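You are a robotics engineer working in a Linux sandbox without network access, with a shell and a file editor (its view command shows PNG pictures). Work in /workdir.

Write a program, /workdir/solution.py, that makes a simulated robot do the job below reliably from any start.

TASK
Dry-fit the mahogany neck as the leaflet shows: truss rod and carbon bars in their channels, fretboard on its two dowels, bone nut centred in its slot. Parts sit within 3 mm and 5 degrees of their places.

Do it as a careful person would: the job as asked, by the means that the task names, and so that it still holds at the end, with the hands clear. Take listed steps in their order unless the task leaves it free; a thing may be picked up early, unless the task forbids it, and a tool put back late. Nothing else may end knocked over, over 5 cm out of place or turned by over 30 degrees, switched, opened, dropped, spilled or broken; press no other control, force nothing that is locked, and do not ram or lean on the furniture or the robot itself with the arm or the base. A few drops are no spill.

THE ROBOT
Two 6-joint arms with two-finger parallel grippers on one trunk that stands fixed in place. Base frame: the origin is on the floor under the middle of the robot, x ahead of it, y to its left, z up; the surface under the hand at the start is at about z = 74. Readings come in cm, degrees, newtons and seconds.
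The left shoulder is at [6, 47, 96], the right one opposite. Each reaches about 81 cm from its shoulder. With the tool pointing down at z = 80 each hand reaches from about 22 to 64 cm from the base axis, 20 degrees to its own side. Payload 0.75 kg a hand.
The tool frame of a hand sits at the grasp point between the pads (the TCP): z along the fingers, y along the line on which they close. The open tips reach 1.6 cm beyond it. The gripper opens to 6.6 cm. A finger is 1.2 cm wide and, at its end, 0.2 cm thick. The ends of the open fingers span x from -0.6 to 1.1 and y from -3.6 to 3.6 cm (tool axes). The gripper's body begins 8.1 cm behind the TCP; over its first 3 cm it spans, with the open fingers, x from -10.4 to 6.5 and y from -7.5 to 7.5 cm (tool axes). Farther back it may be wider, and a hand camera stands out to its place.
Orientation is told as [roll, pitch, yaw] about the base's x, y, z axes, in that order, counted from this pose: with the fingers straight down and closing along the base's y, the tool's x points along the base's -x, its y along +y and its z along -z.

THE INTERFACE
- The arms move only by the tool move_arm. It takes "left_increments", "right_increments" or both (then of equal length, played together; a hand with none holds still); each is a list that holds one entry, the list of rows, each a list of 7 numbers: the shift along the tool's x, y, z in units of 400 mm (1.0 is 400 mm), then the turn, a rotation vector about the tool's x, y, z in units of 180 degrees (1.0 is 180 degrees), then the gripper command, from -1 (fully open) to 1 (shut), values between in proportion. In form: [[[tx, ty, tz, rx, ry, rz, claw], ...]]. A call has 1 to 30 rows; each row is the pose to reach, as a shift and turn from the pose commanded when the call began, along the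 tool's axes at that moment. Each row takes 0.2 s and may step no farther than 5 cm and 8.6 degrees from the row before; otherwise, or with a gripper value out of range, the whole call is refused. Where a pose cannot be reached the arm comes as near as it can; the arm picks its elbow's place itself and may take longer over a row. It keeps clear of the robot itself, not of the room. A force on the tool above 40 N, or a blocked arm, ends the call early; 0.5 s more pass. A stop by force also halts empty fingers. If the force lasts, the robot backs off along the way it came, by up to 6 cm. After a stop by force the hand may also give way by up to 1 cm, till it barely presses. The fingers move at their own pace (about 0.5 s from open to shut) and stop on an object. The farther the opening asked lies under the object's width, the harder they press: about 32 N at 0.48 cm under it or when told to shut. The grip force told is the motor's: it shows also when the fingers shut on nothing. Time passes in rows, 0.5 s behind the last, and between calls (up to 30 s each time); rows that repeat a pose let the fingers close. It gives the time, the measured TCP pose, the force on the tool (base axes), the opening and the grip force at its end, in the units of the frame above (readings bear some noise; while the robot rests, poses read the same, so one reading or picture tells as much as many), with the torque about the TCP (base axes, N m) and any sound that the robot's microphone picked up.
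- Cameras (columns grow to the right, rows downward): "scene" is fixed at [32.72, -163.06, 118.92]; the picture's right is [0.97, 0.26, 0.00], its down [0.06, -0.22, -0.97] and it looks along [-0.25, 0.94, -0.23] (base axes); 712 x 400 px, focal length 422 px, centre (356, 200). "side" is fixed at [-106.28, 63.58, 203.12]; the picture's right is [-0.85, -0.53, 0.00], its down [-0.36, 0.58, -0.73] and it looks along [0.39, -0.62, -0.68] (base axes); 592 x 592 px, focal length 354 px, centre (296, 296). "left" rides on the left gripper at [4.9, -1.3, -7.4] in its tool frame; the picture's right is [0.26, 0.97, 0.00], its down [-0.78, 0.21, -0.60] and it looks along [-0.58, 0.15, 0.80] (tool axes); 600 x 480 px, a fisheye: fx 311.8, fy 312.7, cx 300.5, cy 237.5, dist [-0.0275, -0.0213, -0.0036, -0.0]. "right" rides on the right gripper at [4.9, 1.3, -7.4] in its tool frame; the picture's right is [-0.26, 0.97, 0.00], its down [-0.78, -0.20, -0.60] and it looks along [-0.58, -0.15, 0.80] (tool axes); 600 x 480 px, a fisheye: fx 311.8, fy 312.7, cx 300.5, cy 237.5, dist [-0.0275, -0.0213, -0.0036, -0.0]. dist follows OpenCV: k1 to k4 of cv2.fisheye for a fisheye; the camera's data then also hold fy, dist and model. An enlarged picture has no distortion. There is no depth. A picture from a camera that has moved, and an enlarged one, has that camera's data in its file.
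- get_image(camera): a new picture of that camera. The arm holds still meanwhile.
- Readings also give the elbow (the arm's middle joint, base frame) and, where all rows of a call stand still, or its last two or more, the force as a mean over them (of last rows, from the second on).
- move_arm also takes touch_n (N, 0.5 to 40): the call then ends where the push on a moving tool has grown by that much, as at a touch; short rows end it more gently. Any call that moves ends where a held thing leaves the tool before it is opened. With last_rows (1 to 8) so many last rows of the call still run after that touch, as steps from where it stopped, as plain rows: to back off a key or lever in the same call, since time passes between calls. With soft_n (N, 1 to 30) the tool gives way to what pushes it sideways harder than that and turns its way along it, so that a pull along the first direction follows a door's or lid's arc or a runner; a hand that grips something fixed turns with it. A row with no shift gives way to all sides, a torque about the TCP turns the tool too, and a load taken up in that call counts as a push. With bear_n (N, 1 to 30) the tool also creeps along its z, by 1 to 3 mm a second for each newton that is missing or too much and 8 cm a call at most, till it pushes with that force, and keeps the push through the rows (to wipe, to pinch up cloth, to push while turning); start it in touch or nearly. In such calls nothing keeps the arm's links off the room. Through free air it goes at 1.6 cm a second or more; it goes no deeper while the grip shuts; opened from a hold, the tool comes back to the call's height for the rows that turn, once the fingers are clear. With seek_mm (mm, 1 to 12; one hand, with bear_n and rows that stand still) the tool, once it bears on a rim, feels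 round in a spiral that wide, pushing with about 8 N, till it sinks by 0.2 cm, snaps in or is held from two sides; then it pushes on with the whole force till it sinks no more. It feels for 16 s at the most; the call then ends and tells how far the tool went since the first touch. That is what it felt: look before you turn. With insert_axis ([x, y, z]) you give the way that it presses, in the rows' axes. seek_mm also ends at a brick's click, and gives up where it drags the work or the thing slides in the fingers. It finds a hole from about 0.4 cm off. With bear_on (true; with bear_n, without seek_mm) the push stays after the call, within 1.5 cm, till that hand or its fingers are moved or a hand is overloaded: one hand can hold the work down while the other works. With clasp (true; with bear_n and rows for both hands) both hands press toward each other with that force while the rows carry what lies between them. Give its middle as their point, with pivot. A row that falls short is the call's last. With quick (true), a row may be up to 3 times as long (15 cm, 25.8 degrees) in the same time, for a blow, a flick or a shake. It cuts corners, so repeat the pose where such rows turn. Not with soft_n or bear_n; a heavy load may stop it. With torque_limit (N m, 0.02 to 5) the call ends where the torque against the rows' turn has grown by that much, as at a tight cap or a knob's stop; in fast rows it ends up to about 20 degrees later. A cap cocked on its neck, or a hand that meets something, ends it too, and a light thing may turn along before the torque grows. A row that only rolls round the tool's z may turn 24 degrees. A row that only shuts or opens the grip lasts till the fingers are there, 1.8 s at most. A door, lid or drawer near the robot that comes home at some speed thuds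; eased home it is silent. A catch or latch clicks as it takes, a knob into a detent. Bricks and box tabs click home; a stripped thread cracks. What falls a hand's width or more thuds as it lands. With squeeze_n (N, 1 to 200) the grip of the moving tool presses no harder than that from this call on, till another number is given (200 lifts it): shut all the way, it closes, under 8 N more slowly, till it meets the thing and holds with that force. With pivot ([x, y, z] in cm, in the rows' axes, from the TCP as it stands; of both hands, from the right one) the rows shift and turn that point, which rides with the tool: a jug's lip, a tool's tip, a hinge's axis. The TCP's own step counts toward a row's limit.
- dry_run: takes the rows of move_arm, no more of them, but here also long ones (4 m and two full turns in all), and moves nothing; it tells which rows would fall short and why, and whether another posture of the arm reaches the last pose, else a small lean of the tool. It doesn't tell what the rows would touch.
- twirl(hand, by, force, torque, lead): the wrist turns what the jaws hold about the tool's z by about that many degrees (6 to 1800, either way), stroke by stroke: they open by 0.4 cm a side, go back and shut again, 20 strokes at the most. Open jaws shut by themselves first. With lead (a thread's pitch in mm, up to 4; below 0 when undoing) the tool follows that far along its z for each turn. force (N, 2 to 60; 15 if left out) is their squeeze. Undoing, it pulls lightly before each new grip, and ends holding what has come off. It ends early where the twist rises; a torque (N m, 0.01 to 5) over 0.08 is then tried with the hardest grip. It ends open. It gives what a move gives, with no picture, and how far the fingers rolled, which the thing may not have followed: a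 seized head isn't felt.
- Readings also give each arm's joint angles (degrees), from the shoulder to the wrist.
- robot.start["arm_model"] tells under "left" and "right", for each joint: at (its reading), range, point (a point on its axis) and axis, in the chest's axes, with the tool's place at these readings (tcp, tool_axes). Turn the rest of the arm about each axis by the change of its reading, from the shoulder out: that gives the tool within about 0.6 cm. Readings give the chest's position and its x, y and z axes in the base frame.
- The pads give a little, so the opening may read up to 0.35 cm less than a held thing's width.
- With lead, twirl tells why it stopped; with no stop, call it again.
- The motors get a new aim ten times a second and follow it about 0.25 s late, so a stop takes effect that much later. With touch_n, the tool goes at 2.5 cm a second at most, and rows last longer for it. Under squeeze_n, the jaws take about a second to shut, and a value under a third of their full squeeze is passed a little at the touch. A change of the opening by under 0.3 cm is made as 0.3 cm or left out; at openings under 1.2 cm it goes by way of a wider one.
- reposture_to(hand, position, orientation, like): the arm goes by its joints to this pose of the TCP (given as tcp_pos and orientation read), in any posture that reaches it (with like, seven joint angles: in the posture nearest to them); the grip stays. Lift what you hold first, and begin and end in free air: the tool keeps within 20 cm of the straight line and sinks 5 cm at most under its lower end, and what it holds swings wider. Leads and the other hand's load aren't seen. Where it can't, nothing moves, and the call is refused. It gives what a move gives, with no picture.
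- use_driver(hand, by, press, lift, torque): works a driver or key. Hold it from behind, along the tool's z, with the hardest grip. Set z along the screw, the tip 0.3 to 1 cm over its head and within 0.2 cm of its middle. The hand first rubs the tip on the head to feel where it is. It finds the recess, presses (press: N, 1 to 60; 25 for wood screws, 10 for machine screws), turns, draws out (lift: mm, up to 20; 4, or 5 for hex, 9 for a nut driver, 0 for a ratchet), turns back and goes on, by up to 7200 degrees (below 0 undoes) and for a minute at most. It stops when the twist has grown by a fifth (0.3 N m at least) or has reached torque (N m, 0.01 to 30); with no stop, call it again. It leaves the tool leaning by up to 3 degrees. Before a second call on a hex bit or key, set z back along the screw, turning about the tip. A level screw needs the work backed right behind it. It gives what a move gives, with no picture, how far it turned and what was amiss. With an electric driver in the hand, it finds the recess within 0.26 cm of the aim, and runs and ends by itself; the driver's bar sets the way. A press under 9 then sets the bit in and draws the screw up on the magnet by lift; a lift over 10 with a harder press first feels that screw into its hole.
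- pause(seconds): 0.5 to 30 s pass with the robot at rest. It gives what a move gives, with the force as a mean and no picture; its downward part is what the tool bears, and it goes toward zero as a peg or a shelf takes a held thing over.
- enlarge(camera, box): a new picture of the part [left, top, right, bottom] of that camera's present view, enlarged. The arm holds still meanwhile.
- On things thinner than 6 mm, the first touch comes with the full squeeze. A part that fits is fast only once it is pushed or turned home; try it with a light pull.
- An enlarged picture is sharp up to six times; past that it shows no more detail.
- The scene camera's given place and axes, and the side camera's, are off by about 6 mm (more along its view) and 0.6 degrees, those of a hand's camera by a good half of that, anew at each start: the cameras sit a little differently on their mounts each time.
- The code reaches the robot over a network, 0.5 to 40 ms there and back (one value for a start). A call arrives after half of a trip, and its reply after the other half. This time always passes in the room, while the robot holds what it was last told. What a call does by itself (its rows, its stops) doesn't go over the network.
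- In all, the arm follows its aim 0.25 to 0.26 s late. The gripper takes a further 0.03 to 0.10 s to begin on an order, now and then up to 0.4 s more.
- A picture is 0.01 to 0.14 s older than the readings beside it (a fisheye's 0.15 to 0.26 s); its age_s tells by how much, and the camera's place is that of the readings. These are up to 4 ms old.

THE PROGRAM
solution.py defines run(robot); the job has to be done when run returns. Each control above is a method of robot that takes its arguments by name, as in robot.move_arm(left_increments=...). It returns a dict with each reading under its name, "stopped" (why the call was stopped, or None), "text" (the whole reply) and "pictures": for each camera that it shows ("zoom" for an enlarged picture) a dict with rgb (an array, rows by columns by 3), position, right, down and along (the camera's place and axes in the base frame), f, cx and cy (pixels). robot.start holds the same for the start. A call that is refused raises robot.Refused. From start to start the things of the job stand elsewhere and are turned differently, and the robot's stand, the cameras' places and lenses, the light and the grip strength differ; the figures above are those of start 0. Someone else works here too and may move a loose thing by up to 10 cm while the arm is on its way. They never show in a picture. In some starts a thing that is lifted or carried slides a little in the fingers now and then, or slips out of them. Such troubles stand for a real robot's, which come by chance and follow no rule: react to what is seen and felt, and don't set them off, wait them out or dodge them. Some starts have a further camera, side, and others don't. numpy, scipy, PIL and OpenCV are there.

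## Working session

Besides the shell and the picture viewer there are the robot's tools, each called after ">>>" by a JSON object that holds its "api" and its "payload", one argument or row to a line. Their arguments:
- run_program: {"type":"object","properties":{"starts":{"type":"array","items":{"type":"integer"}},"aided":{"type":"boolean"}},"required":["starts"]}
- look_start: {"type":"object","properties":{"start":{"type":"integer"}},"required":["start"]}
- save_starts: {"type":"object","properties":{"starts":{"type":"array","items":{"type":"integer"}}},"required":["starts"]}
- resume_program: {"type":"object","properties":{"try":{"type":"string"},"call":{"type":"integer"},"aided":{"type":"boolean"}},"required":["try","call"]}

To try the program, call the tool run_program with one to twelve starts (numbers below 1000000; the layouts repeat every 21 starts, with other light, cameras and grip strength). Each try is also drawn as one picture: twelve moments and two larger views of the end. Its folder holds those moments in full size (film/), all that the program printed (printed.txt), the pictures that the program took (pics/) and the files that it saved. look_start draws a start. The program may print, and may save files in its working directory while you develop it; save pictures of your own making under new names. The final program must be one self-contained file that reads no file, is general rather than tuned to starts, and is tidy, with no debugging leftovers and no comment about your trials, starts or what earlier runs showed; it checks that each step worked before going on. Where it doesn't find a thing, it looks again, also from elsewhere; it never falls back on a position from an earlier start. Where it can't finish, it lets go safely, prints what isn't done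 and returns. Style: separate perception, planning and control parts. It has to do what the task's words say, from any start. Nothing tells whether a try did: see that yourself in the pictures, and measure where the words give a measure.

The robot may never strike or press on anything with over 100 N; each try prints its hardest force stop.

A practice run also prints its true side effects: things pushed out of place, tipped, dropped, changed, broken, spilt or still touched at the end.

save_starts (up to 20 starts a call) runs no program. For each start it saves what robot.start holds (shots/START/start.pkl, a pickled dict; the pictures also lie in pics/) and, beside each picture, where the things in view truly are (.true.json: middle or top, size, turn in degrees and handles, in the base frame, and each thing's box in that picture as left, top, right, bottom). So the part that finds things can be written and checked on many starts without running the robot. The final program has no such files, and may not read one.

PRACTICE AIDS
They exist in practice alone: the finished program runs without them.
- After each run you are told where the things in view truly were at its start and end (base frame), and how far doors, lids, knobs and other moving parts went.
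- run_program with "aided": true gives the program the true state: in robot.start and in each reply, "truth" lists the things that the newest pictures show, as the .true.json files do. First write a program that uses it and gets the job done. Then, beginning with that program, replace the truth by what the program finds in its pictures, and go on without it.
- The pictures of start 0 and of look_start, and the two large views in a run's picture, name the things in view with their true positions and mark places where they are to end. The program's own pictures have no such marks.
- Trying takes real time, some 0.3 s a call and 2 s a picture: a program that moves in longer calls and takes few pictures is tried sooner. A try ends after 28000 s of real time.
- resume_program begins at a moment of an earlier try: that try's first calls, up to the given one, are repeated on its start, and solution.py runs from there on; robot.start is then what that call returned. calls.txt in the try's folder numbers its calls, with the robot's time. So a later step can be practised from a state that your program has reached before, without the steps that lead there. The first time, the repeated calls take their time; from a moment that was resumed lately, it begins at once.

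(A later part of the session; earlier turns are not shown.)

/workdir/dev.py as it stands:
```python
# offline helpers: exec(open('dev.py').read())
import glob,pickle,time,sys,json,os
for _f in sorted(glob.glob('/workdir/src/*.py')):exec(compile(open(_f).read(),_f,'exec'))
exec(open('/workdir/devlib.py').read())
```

```bash
cd /workdir; cat src/70_workshop.py src/80_job.py hooks.py show.py
```

```text
# ======================================================================================================
# The workshop: both hands, what is known of the bench, and how that knowledge is got
# ======================================================================================================
class Workshop:
    """The two hands and what is known of the things on the bench."""
    SURVEY = (((0, 24), (0, 0)), ((-17, 27), (-11, 6)), ((-16, 8), (-12, -4)), ((-13, 18), (10, 0)),
              ((-10, -4), (0, -3)), ((9, 4), (-2, -4)), ((10, 26), (0, 8)), ((10, 16), (-14, 0)))

    def __init__(self, robot):
        self.hands = [Hand(robot, "right"), Hand(robot, "left")]
        self.parts = [Part(kind) for kind in KINDS for _ in kind.goals]
        self.leaflet = leaflet_solid(np.array([(15, -35, 0), (15, 35, 0)]))
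        self.stands = {}
        self.surveys = 0

    def other(self, hand):
        return self.hands[hand is self.hands[0]]

    def solids(self, *without):
        """All known bodies on the bench, but for the given parts or the neck."""
        things = [(NECK, pose())] * (NECK not in without) + list(self.stands.items())
        things += [(part.shape, part.place) for part in self.parts if part.place is not None and part not in without]
        return [self.leaflet, *HARDWARE_TRAY, *(solid for shape, place in things for solid in shape.solids_at(place))]

    def park(self, hand):
        hand.grip(FULL_OPENING)
        if origin(hand.tool)[2] < 14 and hand.calibration.tools:
            hand.rise(14 - origin(hand.tool)[2])
        hand.follow(joint_steps(hand.q, home_posture(hand)))

    def go(self, hand, *goals):
        """Moves a hand to the first of the tool poses that it can get to; the other hand makes way if it is free."""
        other = self.other(hand)
        for last in (False, True):
            routes = (plan_route(hand, goal, self.solids(hand.held), other) for goal in goals)
            route = next((route for route in routes if route is not None), None)
            if route is not None:
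                return hand.follow(route)
            if last or other.busy:
                raise Trouble(f"there is no way for the {hand.side} hand")
            self.park(other)

    def look(self, hand, spots=()):
        """Takes a wide picture and enlargements of (spot, radius), and finds the hand's true pose from the neck."""
        other = self.other(hand)
        arm = gripper_solids(other.tool, other.opening)
        wide = hand.picture()
        wide.screens = arm
        views = [wide] + [hand.zoom(wide, np.array(spot, float), radius) for spot, radius in spots
                          if wide.shows(spot + np.array([0 * Z, X, -X, Y, -Y]) * radius / 3, 25).sum() > 1]
        for view in views:
            view.screens = [solid.grown(0.06) for solid in self.solids(NECK)] + arm
        tool, doubt = hand.calibration.tool(wide.q), hand.calibration.doubt(wide.q)
        error = np.sqrt(np.trace(doubt[:3, :3]) + np.trace(doubt[3:, 3:]) * wide.eye[2] ** 2)
        fit = fit_shape(views, NECK, pose(), 4 * doubt, narrowing(0.3), origin(tool))
        if error > 0.45 or fit.quality < 0.6:
            guess = search_neck(wide, pose(), 2 + min(2 * error, 4), np.arange(-4, 4.1, 1), (-3, 0, 3), 0.15)
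            second = fit_shape(views, NECK, guess, 4 * doubt + np.diag(spread(0.5, 1) ** 2), narrowing(0.5), origin(tool))
            fit = max(fit, second, key=lambda fit: fit.quality)
        self.note("look", hand, views, fit, error)
        if fit.quality > 0.55 and fit.count > 120:
            covariance = np.linalg.inv(fit.information + np.diag(spread(3, 6) ** -2))
            hand.calibration.learn(wide.q, inverse(fit.place) @ tool, covariance)
            for view in views:
                view.place = inverse(fit.place) @ view.place
        for view in views:
            view.screens = arm
        return views

    def note(self, *what):
        pass

    def calibrate_camera(self, hand):
        """Finds the camera's true place on the hand from the fingertips in its picture."""
        wide = hand.picture()
        tips = [hand.zoom(wide, point(hand.tool, (0.3, y, 1.0)), 1.7) for y in (-3.3, 3.3)]
        for view in tips:
            view.place, view.fingers = hand.told_mount, []
        fit = fit_shape(tips, Shape([], fingertip_edges(hand.opening)), pose(), spread(0.4, 0.4), narrowing(0.9),
                        origin(hand.told_mount))
        hand.mount = inverse(fit.place) @ hand.told_mount
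        return fit.support > 0.8

    def sight_neck(self, hand, guesses, shift, closely):
        """Starts the hand's calibration afresh from a search for the neck; returns the fit."""
        wide, fits = hand.picture(), []
        for guess in guesses:
            guess = search_neck(wide, guess, shift, np.arange(-15, 15.1, 1.5), (-3, 0, 3), 0.3)
            guess = search_neck(wide, guess, 3, np.arange(-2, 2.1, 0.5), (-2, -1, 0, 1, 2), 0.15)
            fits.append(fit_shape([wide], NECK, guess, spread(1.5, 3), narrowing(0.6), wide.eye))
            if fits[-1].quality > 0.75:
                break
        fit = max(fits, key=lambda fit: fit.support + fit.quality)
        if closely:
            spots = [point(fit.place, (0, y, NECK_TOP)) for y in ((13, 26) if self.end_of(hand) > 0 else (-29, -22))]
            views = [wide] + [hand.zoom(wide, spot, 7) for spot in spots]
            fit = fit_shape(views, NECK, fit.place, spread(1.5, 3), narrowing(0.6), wide.eye)
        self.note("first", hand, [wide], fit)
        if fit.support > 0.55 and fit.count > 100:
            neck = inverse(hand.calibration.mounting()) @ fit.place
            seen = inverse(fit.place) @ hand.calibration.tool(wide.q)
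            level = pose((*origin(neck)[:2], 74), turn(np.arctan2(neck[1, 0], neck[0, 0]), Z))
            hand.calibration = Calibration(hand.linkage, inverse(level))
            hand.calibration.learn(wide.q, seen, np.diag(spread(0.2, 0.4) ** 2))
        return fit

    def find_neck(self, hand):
        """Ties the hand's camera to its fingertips, and the arm to the neck."""
        side = np.sign(hand.linkage.shoulder[1])
        for x, y, lean in ((40, 16, 14), (44, 24, 20), (36, 8, 6), (40, 32, 12), (46, 12, 22), (30, 20, 0)):
            hand.calibration = Calibration(hand.linkage, pose())
            tool = pose((x, side * y - 8, 98), turn(np.pi - lean * DEG, Y))
            hand.follow(joint_steps(hand.q, hand.linkage.inverse(tool)))
            hand.rest()
            if not self.calibrate_camera(hand):
                continue
            self.sight_neck(hand, [pose((53, -10, 74), turn(heading, Z)) for heading in (0, np.pi)], 24, False)
            if not hand.calibration.tools:
                continue
            self.view_from(hand, np.array([-2, 21 * self.end_of(hand) - 3, NECK_TOP]), 28 * Z)
            fit = self.sight_neck(hand, [pose()], 12, True)
            if fit.quality > 0.65 and fit.cross_count > 25:
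                return
        hand.calibration = Calibration(hand.linkage, pose())
        raise Trouble("the neck was not found")

    def end_of(self, hand):
        """+1 for the hand at the neck's head, -1 for the one at its heel."""
        return np.sign(hand.linkage.shoulder[1] * hand.calibration.base[1, 1])

    def view_from(self, hand, spot, offset):
        """Brings the hand's camera near to a place beside a spot, and turns it to the spot."""
        other = self.other(hand)
        options = viewpoints(hand, spot, self.solids(), other, [other.q])
        options.sort(key=lambda option: option[2] + norm(option[0] - spot - offset) / 3)
        hand.grip(FULL_OPENING)
        self.go(hand, *(tool for _, tool, _ in options[:5]))
        hand.rest()

    def survey(self):
        """Pictures of the whole bench, each place from several sides, and from other sides at each call."""
        views, swing = [], turn(self.surveys * 100 * DEG, Z)
        self.surveys += 1
        for hand in self.hands:
            self.park(self.other(hand))
            if not hand.calibration.tools:
                self.find_neck(hand)
            mirror = (1, self.end_of(hand), 1)
            for place, offset in self.SURVEY:
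                spot = np.array([*place, 0.0]) * mirror
                self.view_from(hand, spot, swing @ (*offset, 27) * mirror)
                views += self.look(hand, [(spot + 6 * Y, 11), (spot - 6 * Y, 11)])
        return views

    def take_stock(self):
        """Finds the stands and every part that is not seated."""
        views = self.survey()
        loose = [part for part in self.parts if part.goal is None]
        for view in views:
            view.screens = NECK.solids[:3]
        chart = Chart(views)
        self.leaflet = chart.leaflet() or self.leaflet
        chart.erase(self.leaflet)
        for shape, yaws in ((BLOCK, np.arange(0, 90, 3)), (ROD_REST, np.arange(-90, 90, 2))):
            for score, place in chart.search(shape, [UPRIGHT], yaws, [0], 4, [])[:1]:
                if score > 0.55 and place[2, 3] + shape.corners[:, 2].min() < 0.35:
                    self.stands[shape] = fit_shape(near_views(views, shape, place), shape, place,
                                                   spread((0.5, 0.5, 0.2), (0.05, 0.05, 3)), narrowing(0.4)).place
        earlier = {part: part.place for part in loose}
        for part in loose:
            part.place = None
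        for kind in (BOARD_KIND, ROD_KIND, BAR_KIND, NUT_KIND, DOWEL_KIND):
            if kind is NUT_KIND:
                sticks = [carry(part.place, np.outer((-0.5, 0.5), part.shape.size * Y)) for part in self.parts
                          if part.kind in (ROD_KIND, BAR_KIND) and part.place is not None]
                for view in views:
                    view.screens = NECK.solids[:3]
                chart = Chart(views, sticks)
                chart.erase(self.leaflet)
            for part in (part for part in loose if part.kind is kind):
                part.place = self.identify(kind, chart, views, earlier[part])
                self.note("found", part)
                if kind is BOARD_KIND and BOARD_REST not in self.stands and part.place is not None:
                    self.stands[BOARD_REST] = pose(origin(part.place) * (1, 1, 0), levelled(part.place))

    def identify(self, kind, chart, views, earlier):
        """The pose of one more part of a kind, or None."""
        solids = self.solids()
        supports = solids + [box((-40, 40), (-50, 50), (0, 1.4))] * (kind is BOARD_KIND)
        found = chart.search(kind.shape, kind.attitudes, kind.yaws, kind.tilts, 12 if kind.long else 40, solids)
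        if kind is BOARD_KIND:
            found = chart.search(kind.shape, kind.attitudes, kind.yaws, kind.tilts, 4, supports) + found
        guesses = [place for score, place in found[:5] if score > 0.15] + [earlier] * (earlier is not None)
        candidates = []
        for guess in guesses:
            for view in views:
                view.screens = solids
            fit = fit_shape(near_views(views, kind.shape, guess), kind.shape, guess, kind.doubt, narrowing(0.4))
            if clearance(origin(fit.place), self.solids(NECK)) > 0.1:
                candidates.append((fit.quality * min(1, fit.count / 30) + chart.scores(kind.shape.probes, fit.place), fit))
        for merit, fit in sorted(candidates, key=lambda entry: -entry[0])[:3]:
            self.note("candidate", kind, merit, fit)
            if not kind.long and merit > 0.5:
                fit = self.inspect(kind, fit.place)
            if fit.quality > 0.6 and merit > (0.9 if kind.long else 0.5):
                return fit.place
        return None

    def inspect(self, kind, place):
        """Fits a small part to close pictures from two sides."""
        hand = min(self.hands, key=lambda hand: norm(point(hand.calibration.mounting(), hand.linkage.shoulder) - origin(place)))
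        self.park(self.other(hand))
        views = []
        for offset in ((-14, 0, 20), (0, 16 * self.end_of(hand), 19)):
            self.view_from(hand, origin(place), np.array(offset))
            views += self.look(hand, [(origin(place), 4)])
        for view in views:
            view.screens = self.solids()
        fit = fit_shape(views, kind.shape, place, 2 * kind.doubt, narrowing(0.7))
        self.note("inspect", hand, views, fit, kind)
        return fit if fit.count > 30 else Fit(place, fit.information)

    def watch(self, worker, part, place):
        """Brings the free hand to where it sees a part well."""
        observer = self.other(worker)
        observer.grip(FULL_OPENING)
        self.go(observer, *best_viewpoint(observer, worker, part.kind, place, self.solids(part)))
        observer.rest()

    def measure(self, worker, part, doubt, pivot):
        """Fits a part to fresh pictures of both hands; the doubt is for twists about the pivot."""
        kind, views = part.kind, []
        for hand in self.hands:
            spots = list(carry(part.place, kind.spots))
            if hand is worker and kind.long:
                spots.append(point(hand.tool, TIP))
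            views += self.look(hand, [(spot, 3.5) for spot in spots])
        for view in views:
            view.screens = view.screens + self.solids(part)
        fit = fit_shape(views, kind.shape, part.place, doubt, narrowing(0.5), pivot)
        for twist in kind.slips if fit.quality < 0.75 else ():
            guess = part.place @ twisted(pose(), twist, point(inverse(part.place), pivot))
            fit = max(fit, fit_shape(views, kind.shape, guess, doubt, narrowing(0.5), pivot), key=lambda fit: fit.quality)
            if fit.quality > 0.8:
                break
        self.note("measure", worker, views, fit, part)
        if fit.quality < 0.5 or fit.count < 30:
            raise Trouble(f"the {kind.name} is not where it should be")
        part.place = fit.place
        if worker.held is part:
            part.hold = inverse(worker.tool) @ part.place
# ======================================================================================================
# The job: takes each part to its seat, and checks every step
# ======================================================================================================
class Fitter(Workshop):
    def pick(self, part, transfer):
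        """Takes a part and lifts it clear."""
        hand, grasp, kind = transfer.hand, transfer.grasp, part.kind
        part.place, width = transfer.start, grasp["width"]
        up = way_out(part.place @ grasp["tool"])
        hand.grip(open_width(width))
        self.go(hand, shifted(part.place @ grasp["tool"], 3 * up))
        hand.busy = True
        self.watch(hand, part, part.place)
        self.measure(hand, part, kind.doubt, origin(part.place))
        tool = part.place @ grasp["tool"]
        if finger_room(tool, width, self.solids(part)) < -0.03:
            raise Trouble(f"there is no room to grip the {kind.name}")
        tips = np.array([(x, side * hand.opening / 2, TIP_Z) for x in TIP_X for side in (-1, 1)])
        above = 0.9 + width * abs(tool[2, 1])
        hand.glide(shifted(tool, above * up))
        hand.settle(tips, carry(tool, tips) + above * up, np.full(tips.shape, 0.1), up)
        hand.nudge(np.outer(np.linspace(0, -above, 5)[1:], up))
        hand.settle(tips, carry(tool, tips), np.tile((0.08, 0.08, 0.04), (4, 1)), up, first=0)
        slip = twist_between(inverse(grasp["tool"]), inverse(hand.tool) @ part.place, TIP) * (1, 0, 1, 0, 1, 0)
        hand.grip(0)
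        hand.held, part.hold = part, twisted(inverse(grasp["tool"]), slip, TIP)
        self.note("gripped", hand, part)
        self.check_grip(hand, width)
        hand.rise(2.5, up)
        self.check_grip(hand, width)

    def check_grip(self, hand, width):
        if not width - 0.42 < hand.opening < width + 0.4 or hand.squeeze < 5:
            raise Trouble(f"the {hand.held.kind.name} is not in the fingers")

    def measure_held(self, hand):
        part, turned = hand.held, np.kron(np.eye(2), hand.tool[:3, :3])
        part.place = hand.tool @ part.hold
        self.measure(hand, part, turned @ np.diag(spread((0.3, 0.08, 0.3), (1.5, 4, 1.5)) ** 2) @ turned.T, point(hand.tool, TIP))

    def hover(self, hand, goal, height, scale=1):
        """Settles the held part so far above its goal."""
        part = hand.held
        hand.settle(carry(part.hold, part.kind.marks), carry(goal, part.kind.marks) + height * Z,
                    scale * np.array(part.kind.slack))

    def offsets(self, part, goal):
        return carry(part.place, part.kind.marks) - carry(goal, part.kind.marks)

    def seat(self, hand, goal, width):
        """Sinks the held part into its seat and lets it go."""
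        part = hand.held
        kind = part.kind
        self.go(hand, shifted(goal, (kind.seat + 1.3) * Z) @ inverse(part.hold))
        self.check_grip(hand, width)
        self.watch(hand, part, shifted(goal, (kind.seat + 0.3) * Z))
        self.measure_held(hand)
        hand.glide(shifted(goal, (kind.seat + 0.4) * Z) @ inverse(part.hold))
        for attempt in range(5):
            self.hover(hand, goal, kind.seat + 0.3, 2)
            self.measure_held(hand)
            stop = release_height(goal @ inverse(part.hold), width, self.solids(part), kind.seat)
            self.hover(hand, goal, kind.seat + 0.2)
            hand.nudge(np.outer(np.arange(0.15, kind.seat + 0.2 - stop + 0.3, 0.15), -Z))
            self.note("sunk", hand, part, goal, stop)
            self.measure_held(hand)
            self.note("offsets", part, goal)
            if self.offsets(part, goal)[:2, 2].max() < kind.seat - 0.08 + (0 if kind.long else 0):
                break
            hand.rise(kind.seat + 0.4)
        hand.grip(open_width(width))
        hand.held = None
        hand.rise(3, way_out(hand.tool))
        part.place = goal
        self.measure(hand, part, spread(0.15, 0.4 if kind.long else 3), origin(goal))
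        self.note("offsets", part, goal)
        part.goal = goal
        hand.busy = False

    def fit_one(self, kind):
        part = next(part for part in self.parts if part.kind is kind and part.goal is None)
        goal = kind.goals[sum(part.goal is not None for part in self.parts if part.kind is kind)]
        transfer = plan_transfer(self.hands, kind, part.place, goal, self.solids(part), kind.seat)
        self.note("plan", part, transfer)
        if not transfer.hand:
            raise Trouble(f"the {kind.name} is out of reach")
        self.pick(part, transfer)
        self.seat(transfer.hand, transfer.goal, transfer.grasp["width"])


def run(robot):
    fitter = Fitter(robot)
    fitter.take_stock()
    for kind in KINDS:
        for _ in kind.goals:
            fitter.fit_one(kind)
    for hand in fitter.hands:
        fitter.park(hand)
import sys,pickle,time,os,traceback
sys.stdout=open('out.txt','w',buffering=1)
np.set_printoptions(precision=2,suppress=True,linewidth=200)
T0=time.time();os.makedirs('dbg',exist_ok=True);NOTE=[0]
def _pp(p):return '(%.2f %.2f %.2f) y%.1f p%.1f r%.1f'%(*origin(p),np.arctan2(-p[0,1],p[1,1])/DEG,np.arcsin(p[2,1].clip(-1,1))/DEG,np.arcsin(-p[2,0].clip(-1,1))/DEG) if p is not None else 'None'
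def _vd(v):return vars(v)|dict(screens=[(s.corners,s.planes) for s in v.screens],fingers=[f.corners for f in v.fingers])
def _say(*a):print(f'[{NOTE[0]:3d} {time.time()-T0:4.0f}s]',*a)
def _note(self,kind,*a):
    if kind=='land':
        k,m=a
        if k==0:print('      land',end='')
        print(' %.0f'%(abs(m[:,:2]).max()*100)+'/%.0f'%(m[np.abs(m[:,2]).argmax(),2]*100),end='');LAND[0]=1;return
    if LAND[0]:print();LAND[0]=0
    NOTE[0]+=1
    if kind in('look','first'):
        hand,views,fit=a[:3];t=tw(twist_between(np.eye(4),fit.place,origin(hand.tool)))
        _say(f'  {kind} {hand.side} n{len(views)} sup {fit.support:.2f}/{fit.count} x {fit.cross_support:.2f}/{fit.cross_count} d',t,np.round(a[3:],2),'at',origin(hand.tool).round(0))
    elif kind in('measure','inspect'):
        hand,views,fit,p=a;k=p if kind=='inspect' else p.kind
        d=tw(twist_between(p.place,fit.place,origin(p.place))) if kind=='measure' else ''
        _say(f'{kind} {k.name} sup {fit.support:.2f}/{fit.count} x {fit.cross_support:.2f}/{fit.cross_count}',_pp(fit.place),'d',d)
        pickle.dump(dict(views=[_vd(v) for v in views],place=fit.place,kind=k.name,guess=getattr(p,'place',None)),open(f'dbg/{NOTE[0]:03d}.pkl','wb'))
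    elif kind=='found':_say('found',a[0].kind.name,_pp(a[0].place))
    elif kind=='candidate':_say('  cand',a[0].name,'%.2f q%.2f/%d'%(a[1],a[2].quality,a[2].count),_pp(a[2].place))
    elif kind=='plan':
        p,t=a
        if not t.hand:return _say('plan',p.kind.name,'NONE')
        g=t.grasp['tool'];J=t.hand.calibration.joints
        _say('plan',p.kind.name,t.hand.side,'cost %.2f'%t.cost,'tip',point(g,TIP),'z',g[:3,2],'y',g[:3,1],'w %.2f'%t.grasp['width'],'q',(J(t.start@g)/DEG).round(0),(J(t.goal@g)/DEG).round(0),'to',_pp(t.goal))
    elif kind=='gripped':_say('gripped %.2f %.0fN'%(a[0].opening,a[0].squeeze))
    elif kind=='sunk':
        h,p,g,stop=a;_say('sunk stop %.2f'%stop,'by readings',(carry(h.tool@p.hold,p.kind.marks)-carry(g,p.kind.marks)).round(2).tolist())
    elif kind=='offsets':
        p,g=a;_say('OFFSETS',p.kind.name,(carry(p.place,p.kind.marks)-carry(g,p.kind.marks)).round(2).tolist())
    else:_say(kind,*a)
LAND=[0]
Workshop.note=_note;Hand.note=_note
_run=run
def run(robot):
    try:_run(robot)
    except Exception:print();print(traceback.format_exc())
    _say('END')
# show.py run n [n...] [size=..] [cols=..] [neck]
exec(open('/workdir/dev.py').read())
A=sys.argv[2:];kw=dict(a.split('=') for a in A if '=' in a);ims=[]
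for n in [int(a) for a in A if a.isdigit()]:
    V,p,k,S=load_dbg(sys.argv[1],n)
    for i,v in enumerate(V):
        if 'only' in kw and str(i) not in kw['only'].split(','):continue
        if 'zoom' in A and v.picture.get('model')=='fisheye':continue
        ims.append(label(canvas(v) if 'raw' in A else draw(v,NECK,np.eye(4)) if 'neck' in A else draw(v,k.shape,p),f'{n}.{i}'))
sheet(ims,int(kw.get('cols',4)),int(kw.get('size',400)))
```

```bash
cd /workdir; python3 show.py 018 54 zoom cols=3 size=520; cat devlib.py dev.py sub.py build.py
```

```text
np.set_printoptions(precision=3,suppress=True,linewidth=190)
def dot_at(im,u,col,r=1.2):
    if np.all(abs(u)<5000):cv2.circle(im,tuple(int(v) for v in np.round(u*16)),int(r*16),col,-1,cv2.LINE_AA,4)
def canvas(view):return np.ascontiguousarray(view.picture['rgb'][...,::-1]).copy()
def draw(view,shape,place,im=None,reach=.06):
    im=canvas(view) if im is None else im
    m=match_edges(view,shape,place,reach)
    if m is None:return im
    ok=m.found&(abs(m.misses(place))<3*np.hypot(.4*m.pixel,.012))
    for u,k in zip(view.pixels(carry(place,m.points)),ok):dot_at(im,u,(0,255,0) if k else(255,0,255),1.3)
    return im
def wire(view,solids,im=None,col=(0,255,255)):
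    im=canvas(view) if im is None else im
    for s in solids:
        for u in view.pixels(s.wires(.15)):dot_at(im,u,col,.7)
    return im
def sheet(ims,cols=4,size=400,out='/workdir/v/a.png'):
    o=[]
    for i in ims:
        s=size/max(i.shape[:2]);i=cv2.resize(i,None,fx=s,fy=s,interpolation=cv2.INTER_AREA if s<1 else cv2.INTER_CUBIC);o.append(i)
    h=max(i.shape[0] for i in o);w=max(i.shape[1] for i in o)
    o=[cv2.copyMakeBorder(i,0,h-i.shape[0],0,w-i.shape[1],0) for i in o]
    while len(o)%cols:o.append(o[0]*0)
    cv2.imwrite(out,np.vstack([np.hstack(o[k:k+cols]) for k in range(0,len(o),cols)]))
def label(im,t):
    cv2.putText(im,t,(4,22),0,.7,(0,0,0),4);cv2.putText(im,t,(4,22),0,.7,(0,255,255),1);return im
def tw(t):return np.r_[t[:3],t[3:]/DEG]
def load_survey(d):
    S=pickle.load(open(glob.glob(f'/workdir/runs/{d}*/survey.pkl')[0],'rb'));V=[]
    for e in S['views']:
        v=View(e['picture']);vars(v).update(e);v.fingers=[Solid(c) for c in e['fingers']];V.append(v)
    return S,V
def part_ortho(V,place,xs,ys,z,cell,maxres=.06):
    import warnings;warnings.simplefilter('ignore')
    G0=plane_grid(xs,ys,z,cell);GG=carry(place,G0.reshape(-1,3)).reshape(G0.shape);out=[];FF=[finger_free(v) for v in V]
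    for k in range(0,GG.shape[1],200):
        G=GG[:,k:k+200];st=[np.full(G.shape,np.nan,np.float32)]
        C=G[::5,::5]
        for v,ff in zip(V,FF):
            res=norm(C-v.eye)/v.focal/(unit(v.eye-C)@place[:3,2])
            if not((res<maxres)&(res>0)).any():continue
            ok=v.shows(C.reshape(-1,3)).reshape(C.shape[:2])&(res<maxres)&(res>0)
            if not ok.any():continue
            px=v.pixels(G).astype(np.float32)
            ok=np.kron(ok,np.ones((5,5),bool))[:G.shape[0],:G.shape[1]]&(cv2.remap(ff,px,None,cv2.INTER_NEAREST)>0)
            c=v.colours(px,.3);c[~ok]=np.nan;st.append(c)
        out.append(np.nanmedian(np.array(st),0))
    return np.nan_to_num(np.hstack(out)).clip(0,255).astype(np.uint8)[...,::-1].copy()
def ticks(im,xs,ys,cell):
    for y in range(int(np.ceil(ys[0])),int(ys[1])+1):
        c=int(round((y-ys[0])/cell));cv2.line(im,(c,0),(c,7),(255,255,0));cv2.putText(im,str(y),(c+2,16),0,.35,(255,0,0),1)
    for x in range(int(np.ceil(xs[0])),int(xs[1])+1):
        c=int(round((x-xs[0])/cell));cv2.line(im,(0,c),(7,c),(255,255,0));cv2.putText(im,str(x),(8,c+3),0,.35,(255,0,0),1)
    return im
def _solid(c,p):
    s=object.__new__(Solid);s.corners,s.planes=c,p;return s
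def load_dbg(d,n):
    S=pickle.load(open(glob.glob(f'/workdir/runs/{d}*/dbg/{n:03d}.pkl')[0],'rb'));V=[]
    for e in S['views']:
        v=View(e['picture']);vars(v).update(e);v.fingers=[Solid(c) for c in e['fingers']];v.screens=[_solid(*s) for s in e['screens']];V.append(v)
    return V,S['place'],[k for k in KINDS if k.name==S['kind']][0],S
# offline helpers: exec(open('dev.py').read())
import glob,pickle,time,sys,json,os
for _f in sorted(glob.glob('/workdir/src/*.py')):exec(compile(open(_f).read(),_f,'exec'))
exec(open('/workdir/devlib.py').read())
import glob
def F(k):return glob.glob(f'/workdir/src/{k}*')[0] if k[0].isdigit() else '/workdir/'+k
def sub(k,a,b,n=1):
    f=F(k);s=open(f).read();assert a in s,(f,a);open(f,'w').write(s.replace(a,b,n))
def cut(k,a,b,new):
    "replace from marker a up to (not including) marker b; b=None -> end"
    f=F(k);s=open(f).read();i=s.index(a);j=len(s) if b is None else s.index(b,i+1);open(f,'w').write(s[:i]+new+s[j:])
def add(k,new):open(F(k),'a').write(new)
import sys,glob
# build.py            -> final solution.py
# build.py dev [exp]  -> with dev hooks (and an experiment's run())
s='\n\n'.join(open(f).read().rstrip('\n')+'\n' for f in sorted(glob.glob('/workdir/src/*.py')))
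if len(sys.argv)>1:
    s+='\n\n'+open('/workdir/devlib.py').read()+'\n'+open('/workdir/hooks.py').read()
    for f in sys.argv[2:]:s+='\n'+open(f).read()
open('/workdir/solution.py','w').write(s)
```

View /workdir/v/a.png

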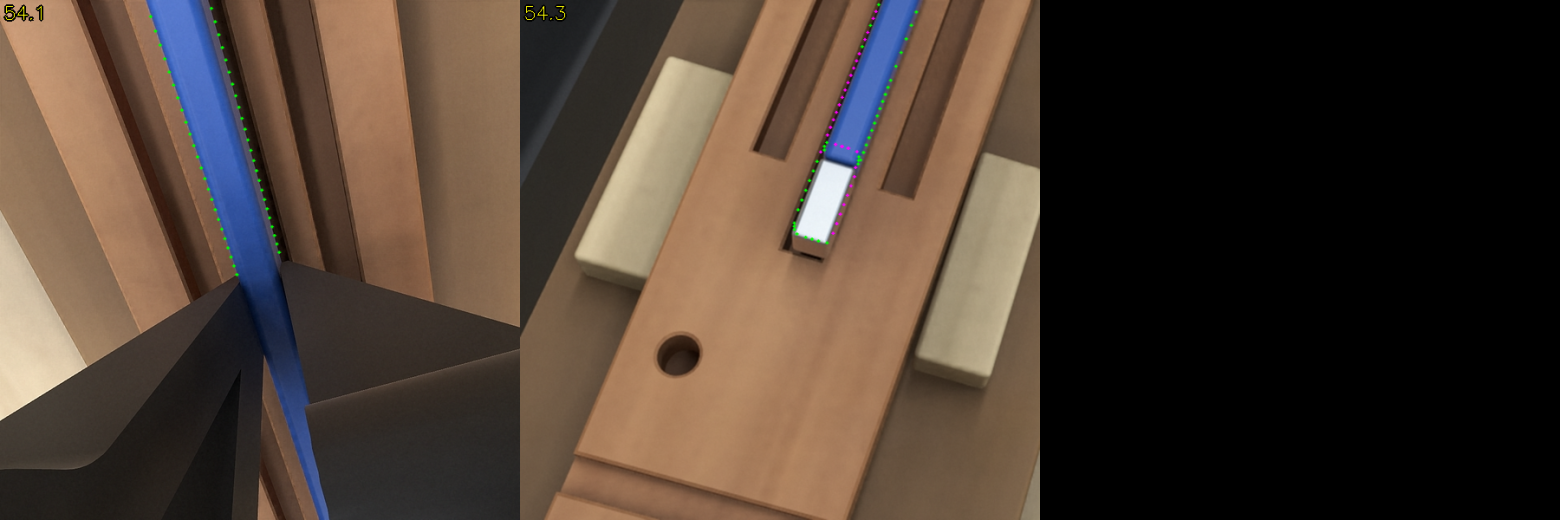

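```bash
cd /workdir; python3 show.py 018 58 82 94 cols=4 size=450
```

```text
(no output)
```

View /workdir/v/a.png

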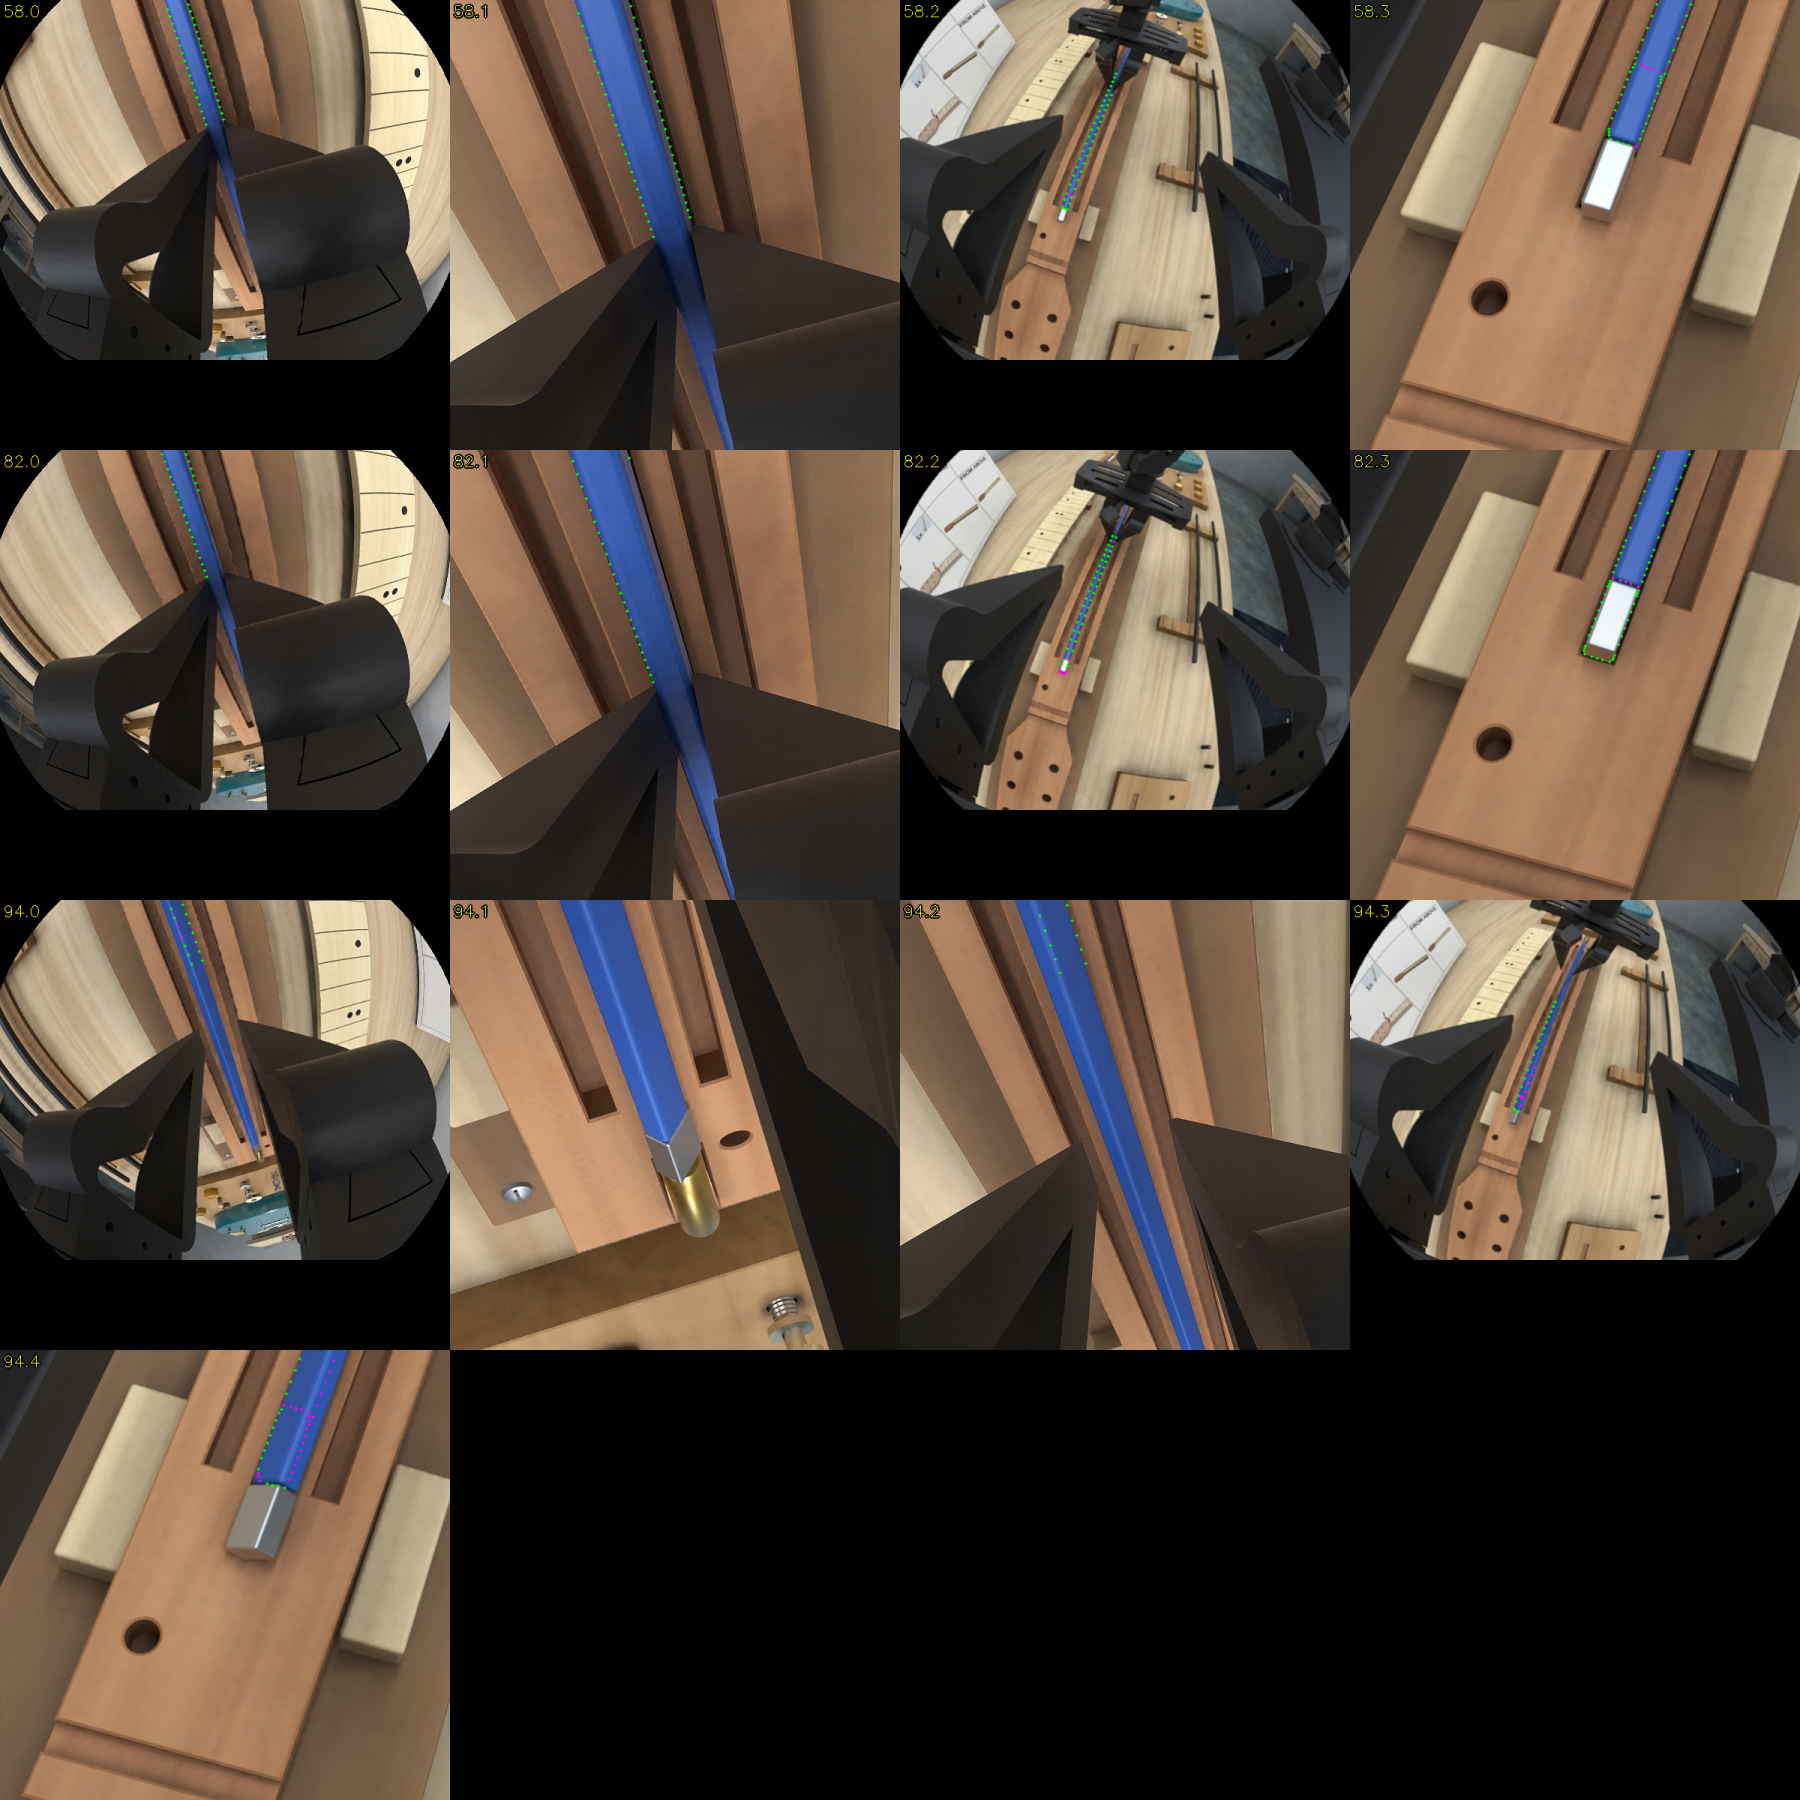

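```bash
cd /workdir; python3 show.py 018 47 99 106 zoom cols=4 size=450; head -c 1500 shots/0/pics/*scene*.true.json; ls runs/018_start0 | head; head -30 runs/018_start0/calls.txt
```

```text
{"time_s": 0.0, "things": [{"name": "blue truss rod", "centre": [42.0, -28.9, 75.8], "size": [42.8, 0.9, 0.9], "yaw": -89.0, "tilt": 0, "foot_top_z": [75.4, 76.3], "box": [488, 221, 501, 267]}, {"name": "carbon bar", "centre": [33.6, -29.0, 75.7], "size": [36.0, 0.5, 0.6], "yaw": -89.0, "tilt": 0, "foot_top_z": [75.4, 76.0], "box": [465, 223, 467, 260]}, {"name": "carbon bar", "centre": [37.8, -28.9, 75.7], "size": [36.0, 0.5, 0.6], "yaw": -89.0, "tilt": 0, "foot_top_z": [75.4, 76.0], "box": [477, 224, 483, 261]}, {"name": "dotted fretboard", "centre": [63.4, -23.4, 75.7], "size": [47.0, 5.8, 0.6], "yaw": -89.0, "tilt": 0, "foot_top_z": [75.4, 76.0], "box": [542, 220, 595, 271]}, {"name": "black dowel", "centre": [33.5, -0.2, 74.9], "size": [0.6, 0.6, 1.8], "yaw": -146.0, "tilt": 0, "foot_top_z": [74.0, 75.8]}, {"name": "black dowel", "centre": [32.4, 2.4, 74.9], "size": [0.6, 0.6, 1.8], "yaw": 121.0, "tilt": 0, "foot_top_z": [74.0, 75.8]}, {"name": "bone top nut", "centre": [46.0, 16.7, 74.6], "size": [4.3, 0.5, 1.2], "yaw": 89.0, "tilt": 0, "foot_top_z": [74.0, 75.2]}, {"name": "dowel block", "centre": [39.5, 9.0, 75.0], "size": [9.0, 9.0, 2.0], "yaw": -90.0, "tilt": 0, "foot_top_z": [74.0, 76.0], "box": [470, 207, 494, 219]}, {"name": "rod rest", "centre": [37.8, -28.9, 74.8], "size": [28.0, 11.2, 1.6], "yaw": -89.0, "tilt": 0, "foot_top_z": [74.0, 75.6], "box": [461, 227, 502, 262]}, {"name": "mahogany neck", "centre": [53.0, -15.4, 76.0], "size": [64.1, 7.4, 2.2], "yaw":calls.txt
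dbg
film
film.png
out.txt
pics
printed.txt
solution.py
1 5.2 s move_arm
2 7.3 s move_arm
3 8.2 s move_arm
4 8.3 s get_image
5 8.3 s enlarge
6 8.3 s enlarge
7 8.4 s get_image
8 14.1 s move_arm
9 15.0 s move_arm
10 15.0 s get_image
11 16.0 s enlarge
12 16.1 s enlarge
13 17.8 s move_arm
14 18.7 s move_arm
15 18.8 s get_image
16 18.8 s enlarge
17 18.8 s enlarge
18 22.1 s move_arm
19 23.0 s move_arm
20 23.1 s get_image
21 23.1 s enlarge
22 23.1 s enlarge
23 26.3 s move_arm
24 27.2 s move_arm
25 27.2 s get_image
26 27.3 s enlarge
27 27.3 s enlarge
28 31.1 s move_arm
29 32.0 s move_arm
30 32.0 s get_image
```

View /workdir/v/a.png

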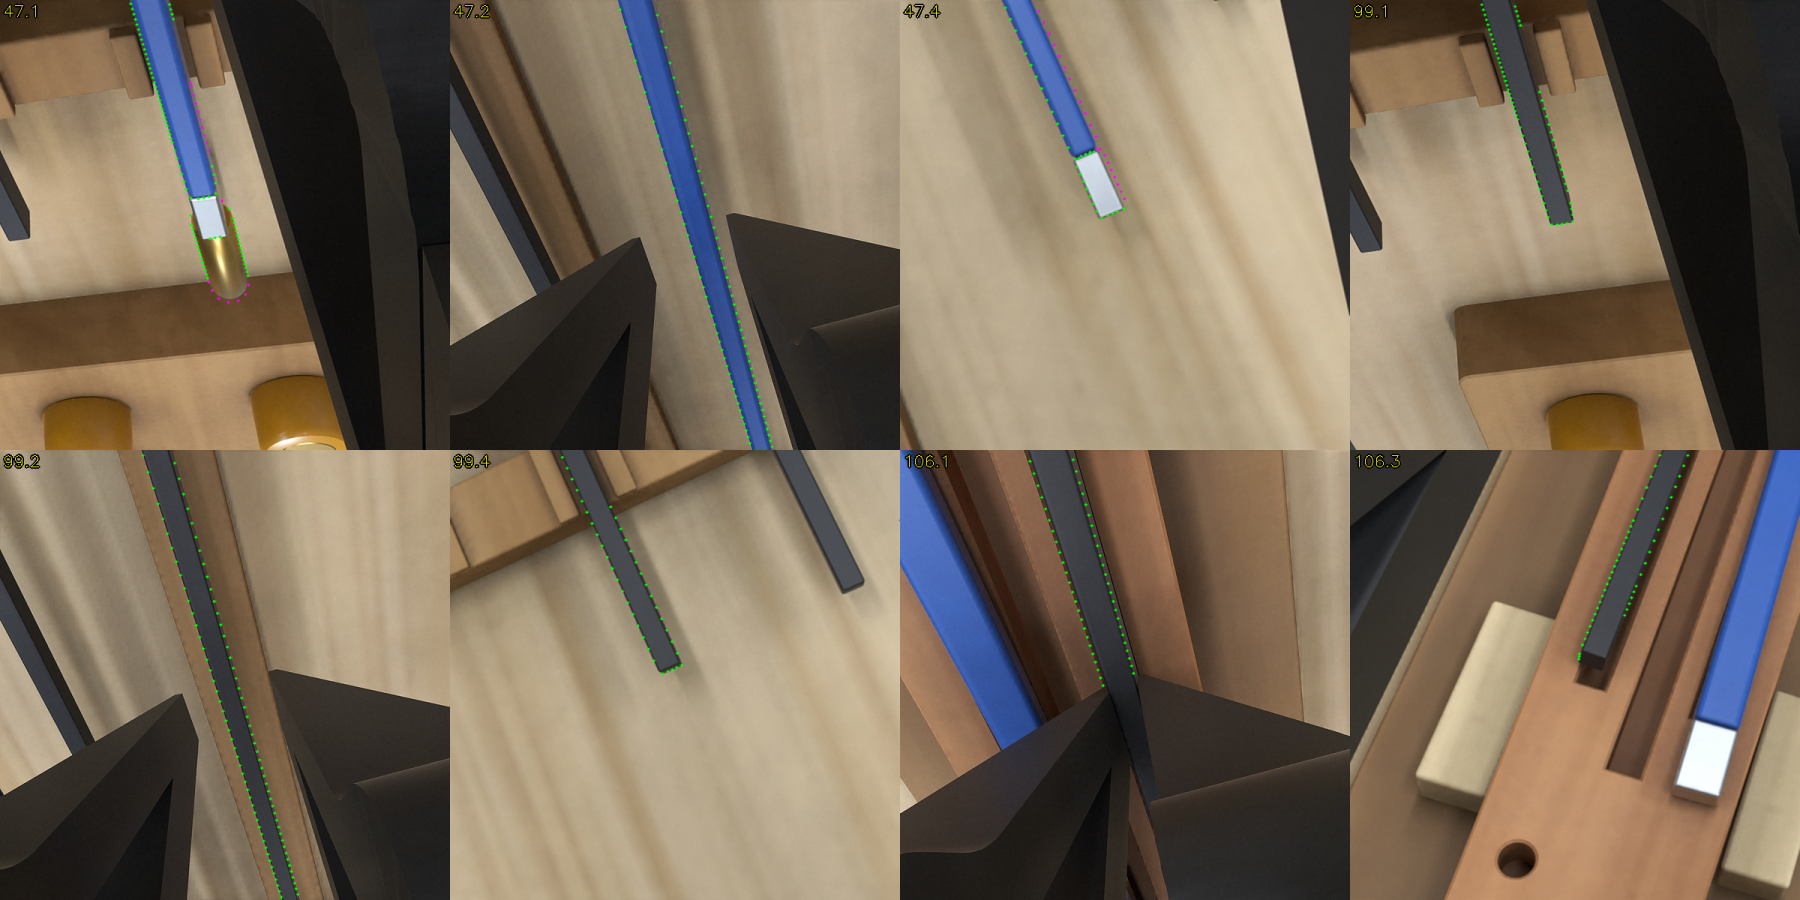

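```bash
cd /workdir; for d in runs/017_start* runs/018_start0; do echo $d; ls -l --time-style=full-iso $d/pics | sed -n '2p;$p' | cut -c24-; ls -l --time-style=full-iso $d | cut -c24- | tail -n +2; done; tail -3 runs/018_start0/calls.txt; nproc; df -h /workdir | tail -1; du -sh runs
```

```text
runs/017_start18
t    269 1970-01-01 00:00:00.000000000 +0000 000_left.json
t 412867 1970-01-01 00:00:00.000000000 +0000 116_zoom.png
t     1888 1970-01-01 00:00:00.000000000 +0000 calls.txt
t     4096 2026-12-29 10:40:52.072523776 +0000 dbg
t     4096 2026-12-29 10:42:22.244527072 +0000 film
t  1484801 1970-01-01 00:00:00.000000000 +0000 film.png
t     2435 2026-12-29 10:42:17.148526886 +0000 out.txt
t     4096 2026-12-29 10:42:16.989959071 +0000 pics
t        0 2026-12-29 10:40:51.747018782 +0000 printed.txt
t    52184 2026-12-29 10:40:51.455642760 +0000 solution.py
t 46074503 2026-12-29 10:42:17.148526886 +0000 survey.pkl
runs/017_start5
t    270 1970-01-01 00:00:00.000000000 +0000 000_left.json
t 412528 1970-01-01 00:00:00.000000000 +0000 118_zoom.png
t     1919 1970-01-01 00:00:00.000000000 +0000 calls.txt
t     4096 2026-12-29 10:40:53.288523821 +0000 dbg
t     4096 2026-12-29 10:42:28.520527301 +0000 film
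t  1419055 1970-01-01 00:00:00.000000000 +0000 film.png
t     2555 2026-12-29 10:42:23.652527123 +0000 out.txt
t     4096 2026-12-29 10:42:23.494591784 +0000 pics
t        0 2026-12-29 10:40:52.940523808 +0000 printed.txt
t    52184 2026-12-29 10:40:52.662802778 +0000 solution.py
t 46074509 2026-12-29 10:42:23.652527123 +0000 survey.pkl
runs/017_start6
t    270 1970-01-01 00:00:00.000000000 +0000 000_left.json
t 483622 1970-01-01 00:00:00.000000000 +0000 109_zoom.png
t     1773 1970-01-01 00:00:00.000000000 +0000 calls.txt
t     4096 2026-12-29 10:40:51.076523740 +0000 dbg
t     4096 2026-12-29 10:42:15.492526825 +0000 film
t  1430299 1970-01-01 00:00:00.000000000 +0000 film.png
t     2420 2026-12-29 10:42:10.632526648 +0000 out.txt
t     4096 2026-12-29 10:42:10.430740602 +0000 pics
t        0 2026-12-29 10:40:50.679089956 +0000 printed.txt
t    52184 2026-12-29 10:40:50.386467363 +0000 solution.py
t 46074501 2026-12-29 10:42:10.628526647 +0000 survey.pkl
runs/017_start7
t    268 1970-01-01 00:00:00.000000000 +0000 000_left.json
t 385156 1970-01-01 00:00:00.000000000 +0000 117_zoom.png
t     1923 1970-01-01 00:00:00.000000000 +0000 calls.txt
t     4096 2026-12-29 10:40:53.140523815 +0000 dbg
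t     4096 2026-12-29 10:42:30.220527364 +0000 film
t  1345152 1970-01-01 00:00:00.000000000 +0000 film.png
t     2552 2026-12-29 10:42:25.372527186 +0000 out.txt
t     4096 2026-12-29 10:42:25.208729822 +0000 pics
t        0 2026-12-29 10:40:52.825444238 +0000 printed.txt
t    52184 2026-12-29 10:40:52.544390175 +0000 solution.py
t 46074506 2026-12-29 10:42:25.372527186 +0000 survey.pkl
runs/018_start0
t    270 1970-01-01 00:00:00.000000000 +0000 000_left.json
t 410071 1970-01-01 00:00:00.000000000 +0000 418_zoom.png
t    7988 1970-01-01 00:00:00.000000000 +0000 calls.txt
t    4096 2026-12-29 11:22:32.296615157 +0000 dbg
t    4096 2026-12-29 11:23:18.480616845 +0000 film
t 1388975 1970-01-01 00:00:00.000000000 +0000 film.png
t   15546 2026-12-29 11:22:57.732616087 +0000 out.txt
t   12288 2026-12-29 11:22:31.825039716 +0000 pics
t       0 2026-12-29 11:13:11.409680449 +0000 printed.txt
t   90788 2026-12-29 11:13:11.056744950 +0000 solution.py
389 581.2 s move_arm
390 583.3 s move_arm
391 584.0 s move_arm
2
/dev/vda        252G  2.4G   79G   3% /
857M	runs
```

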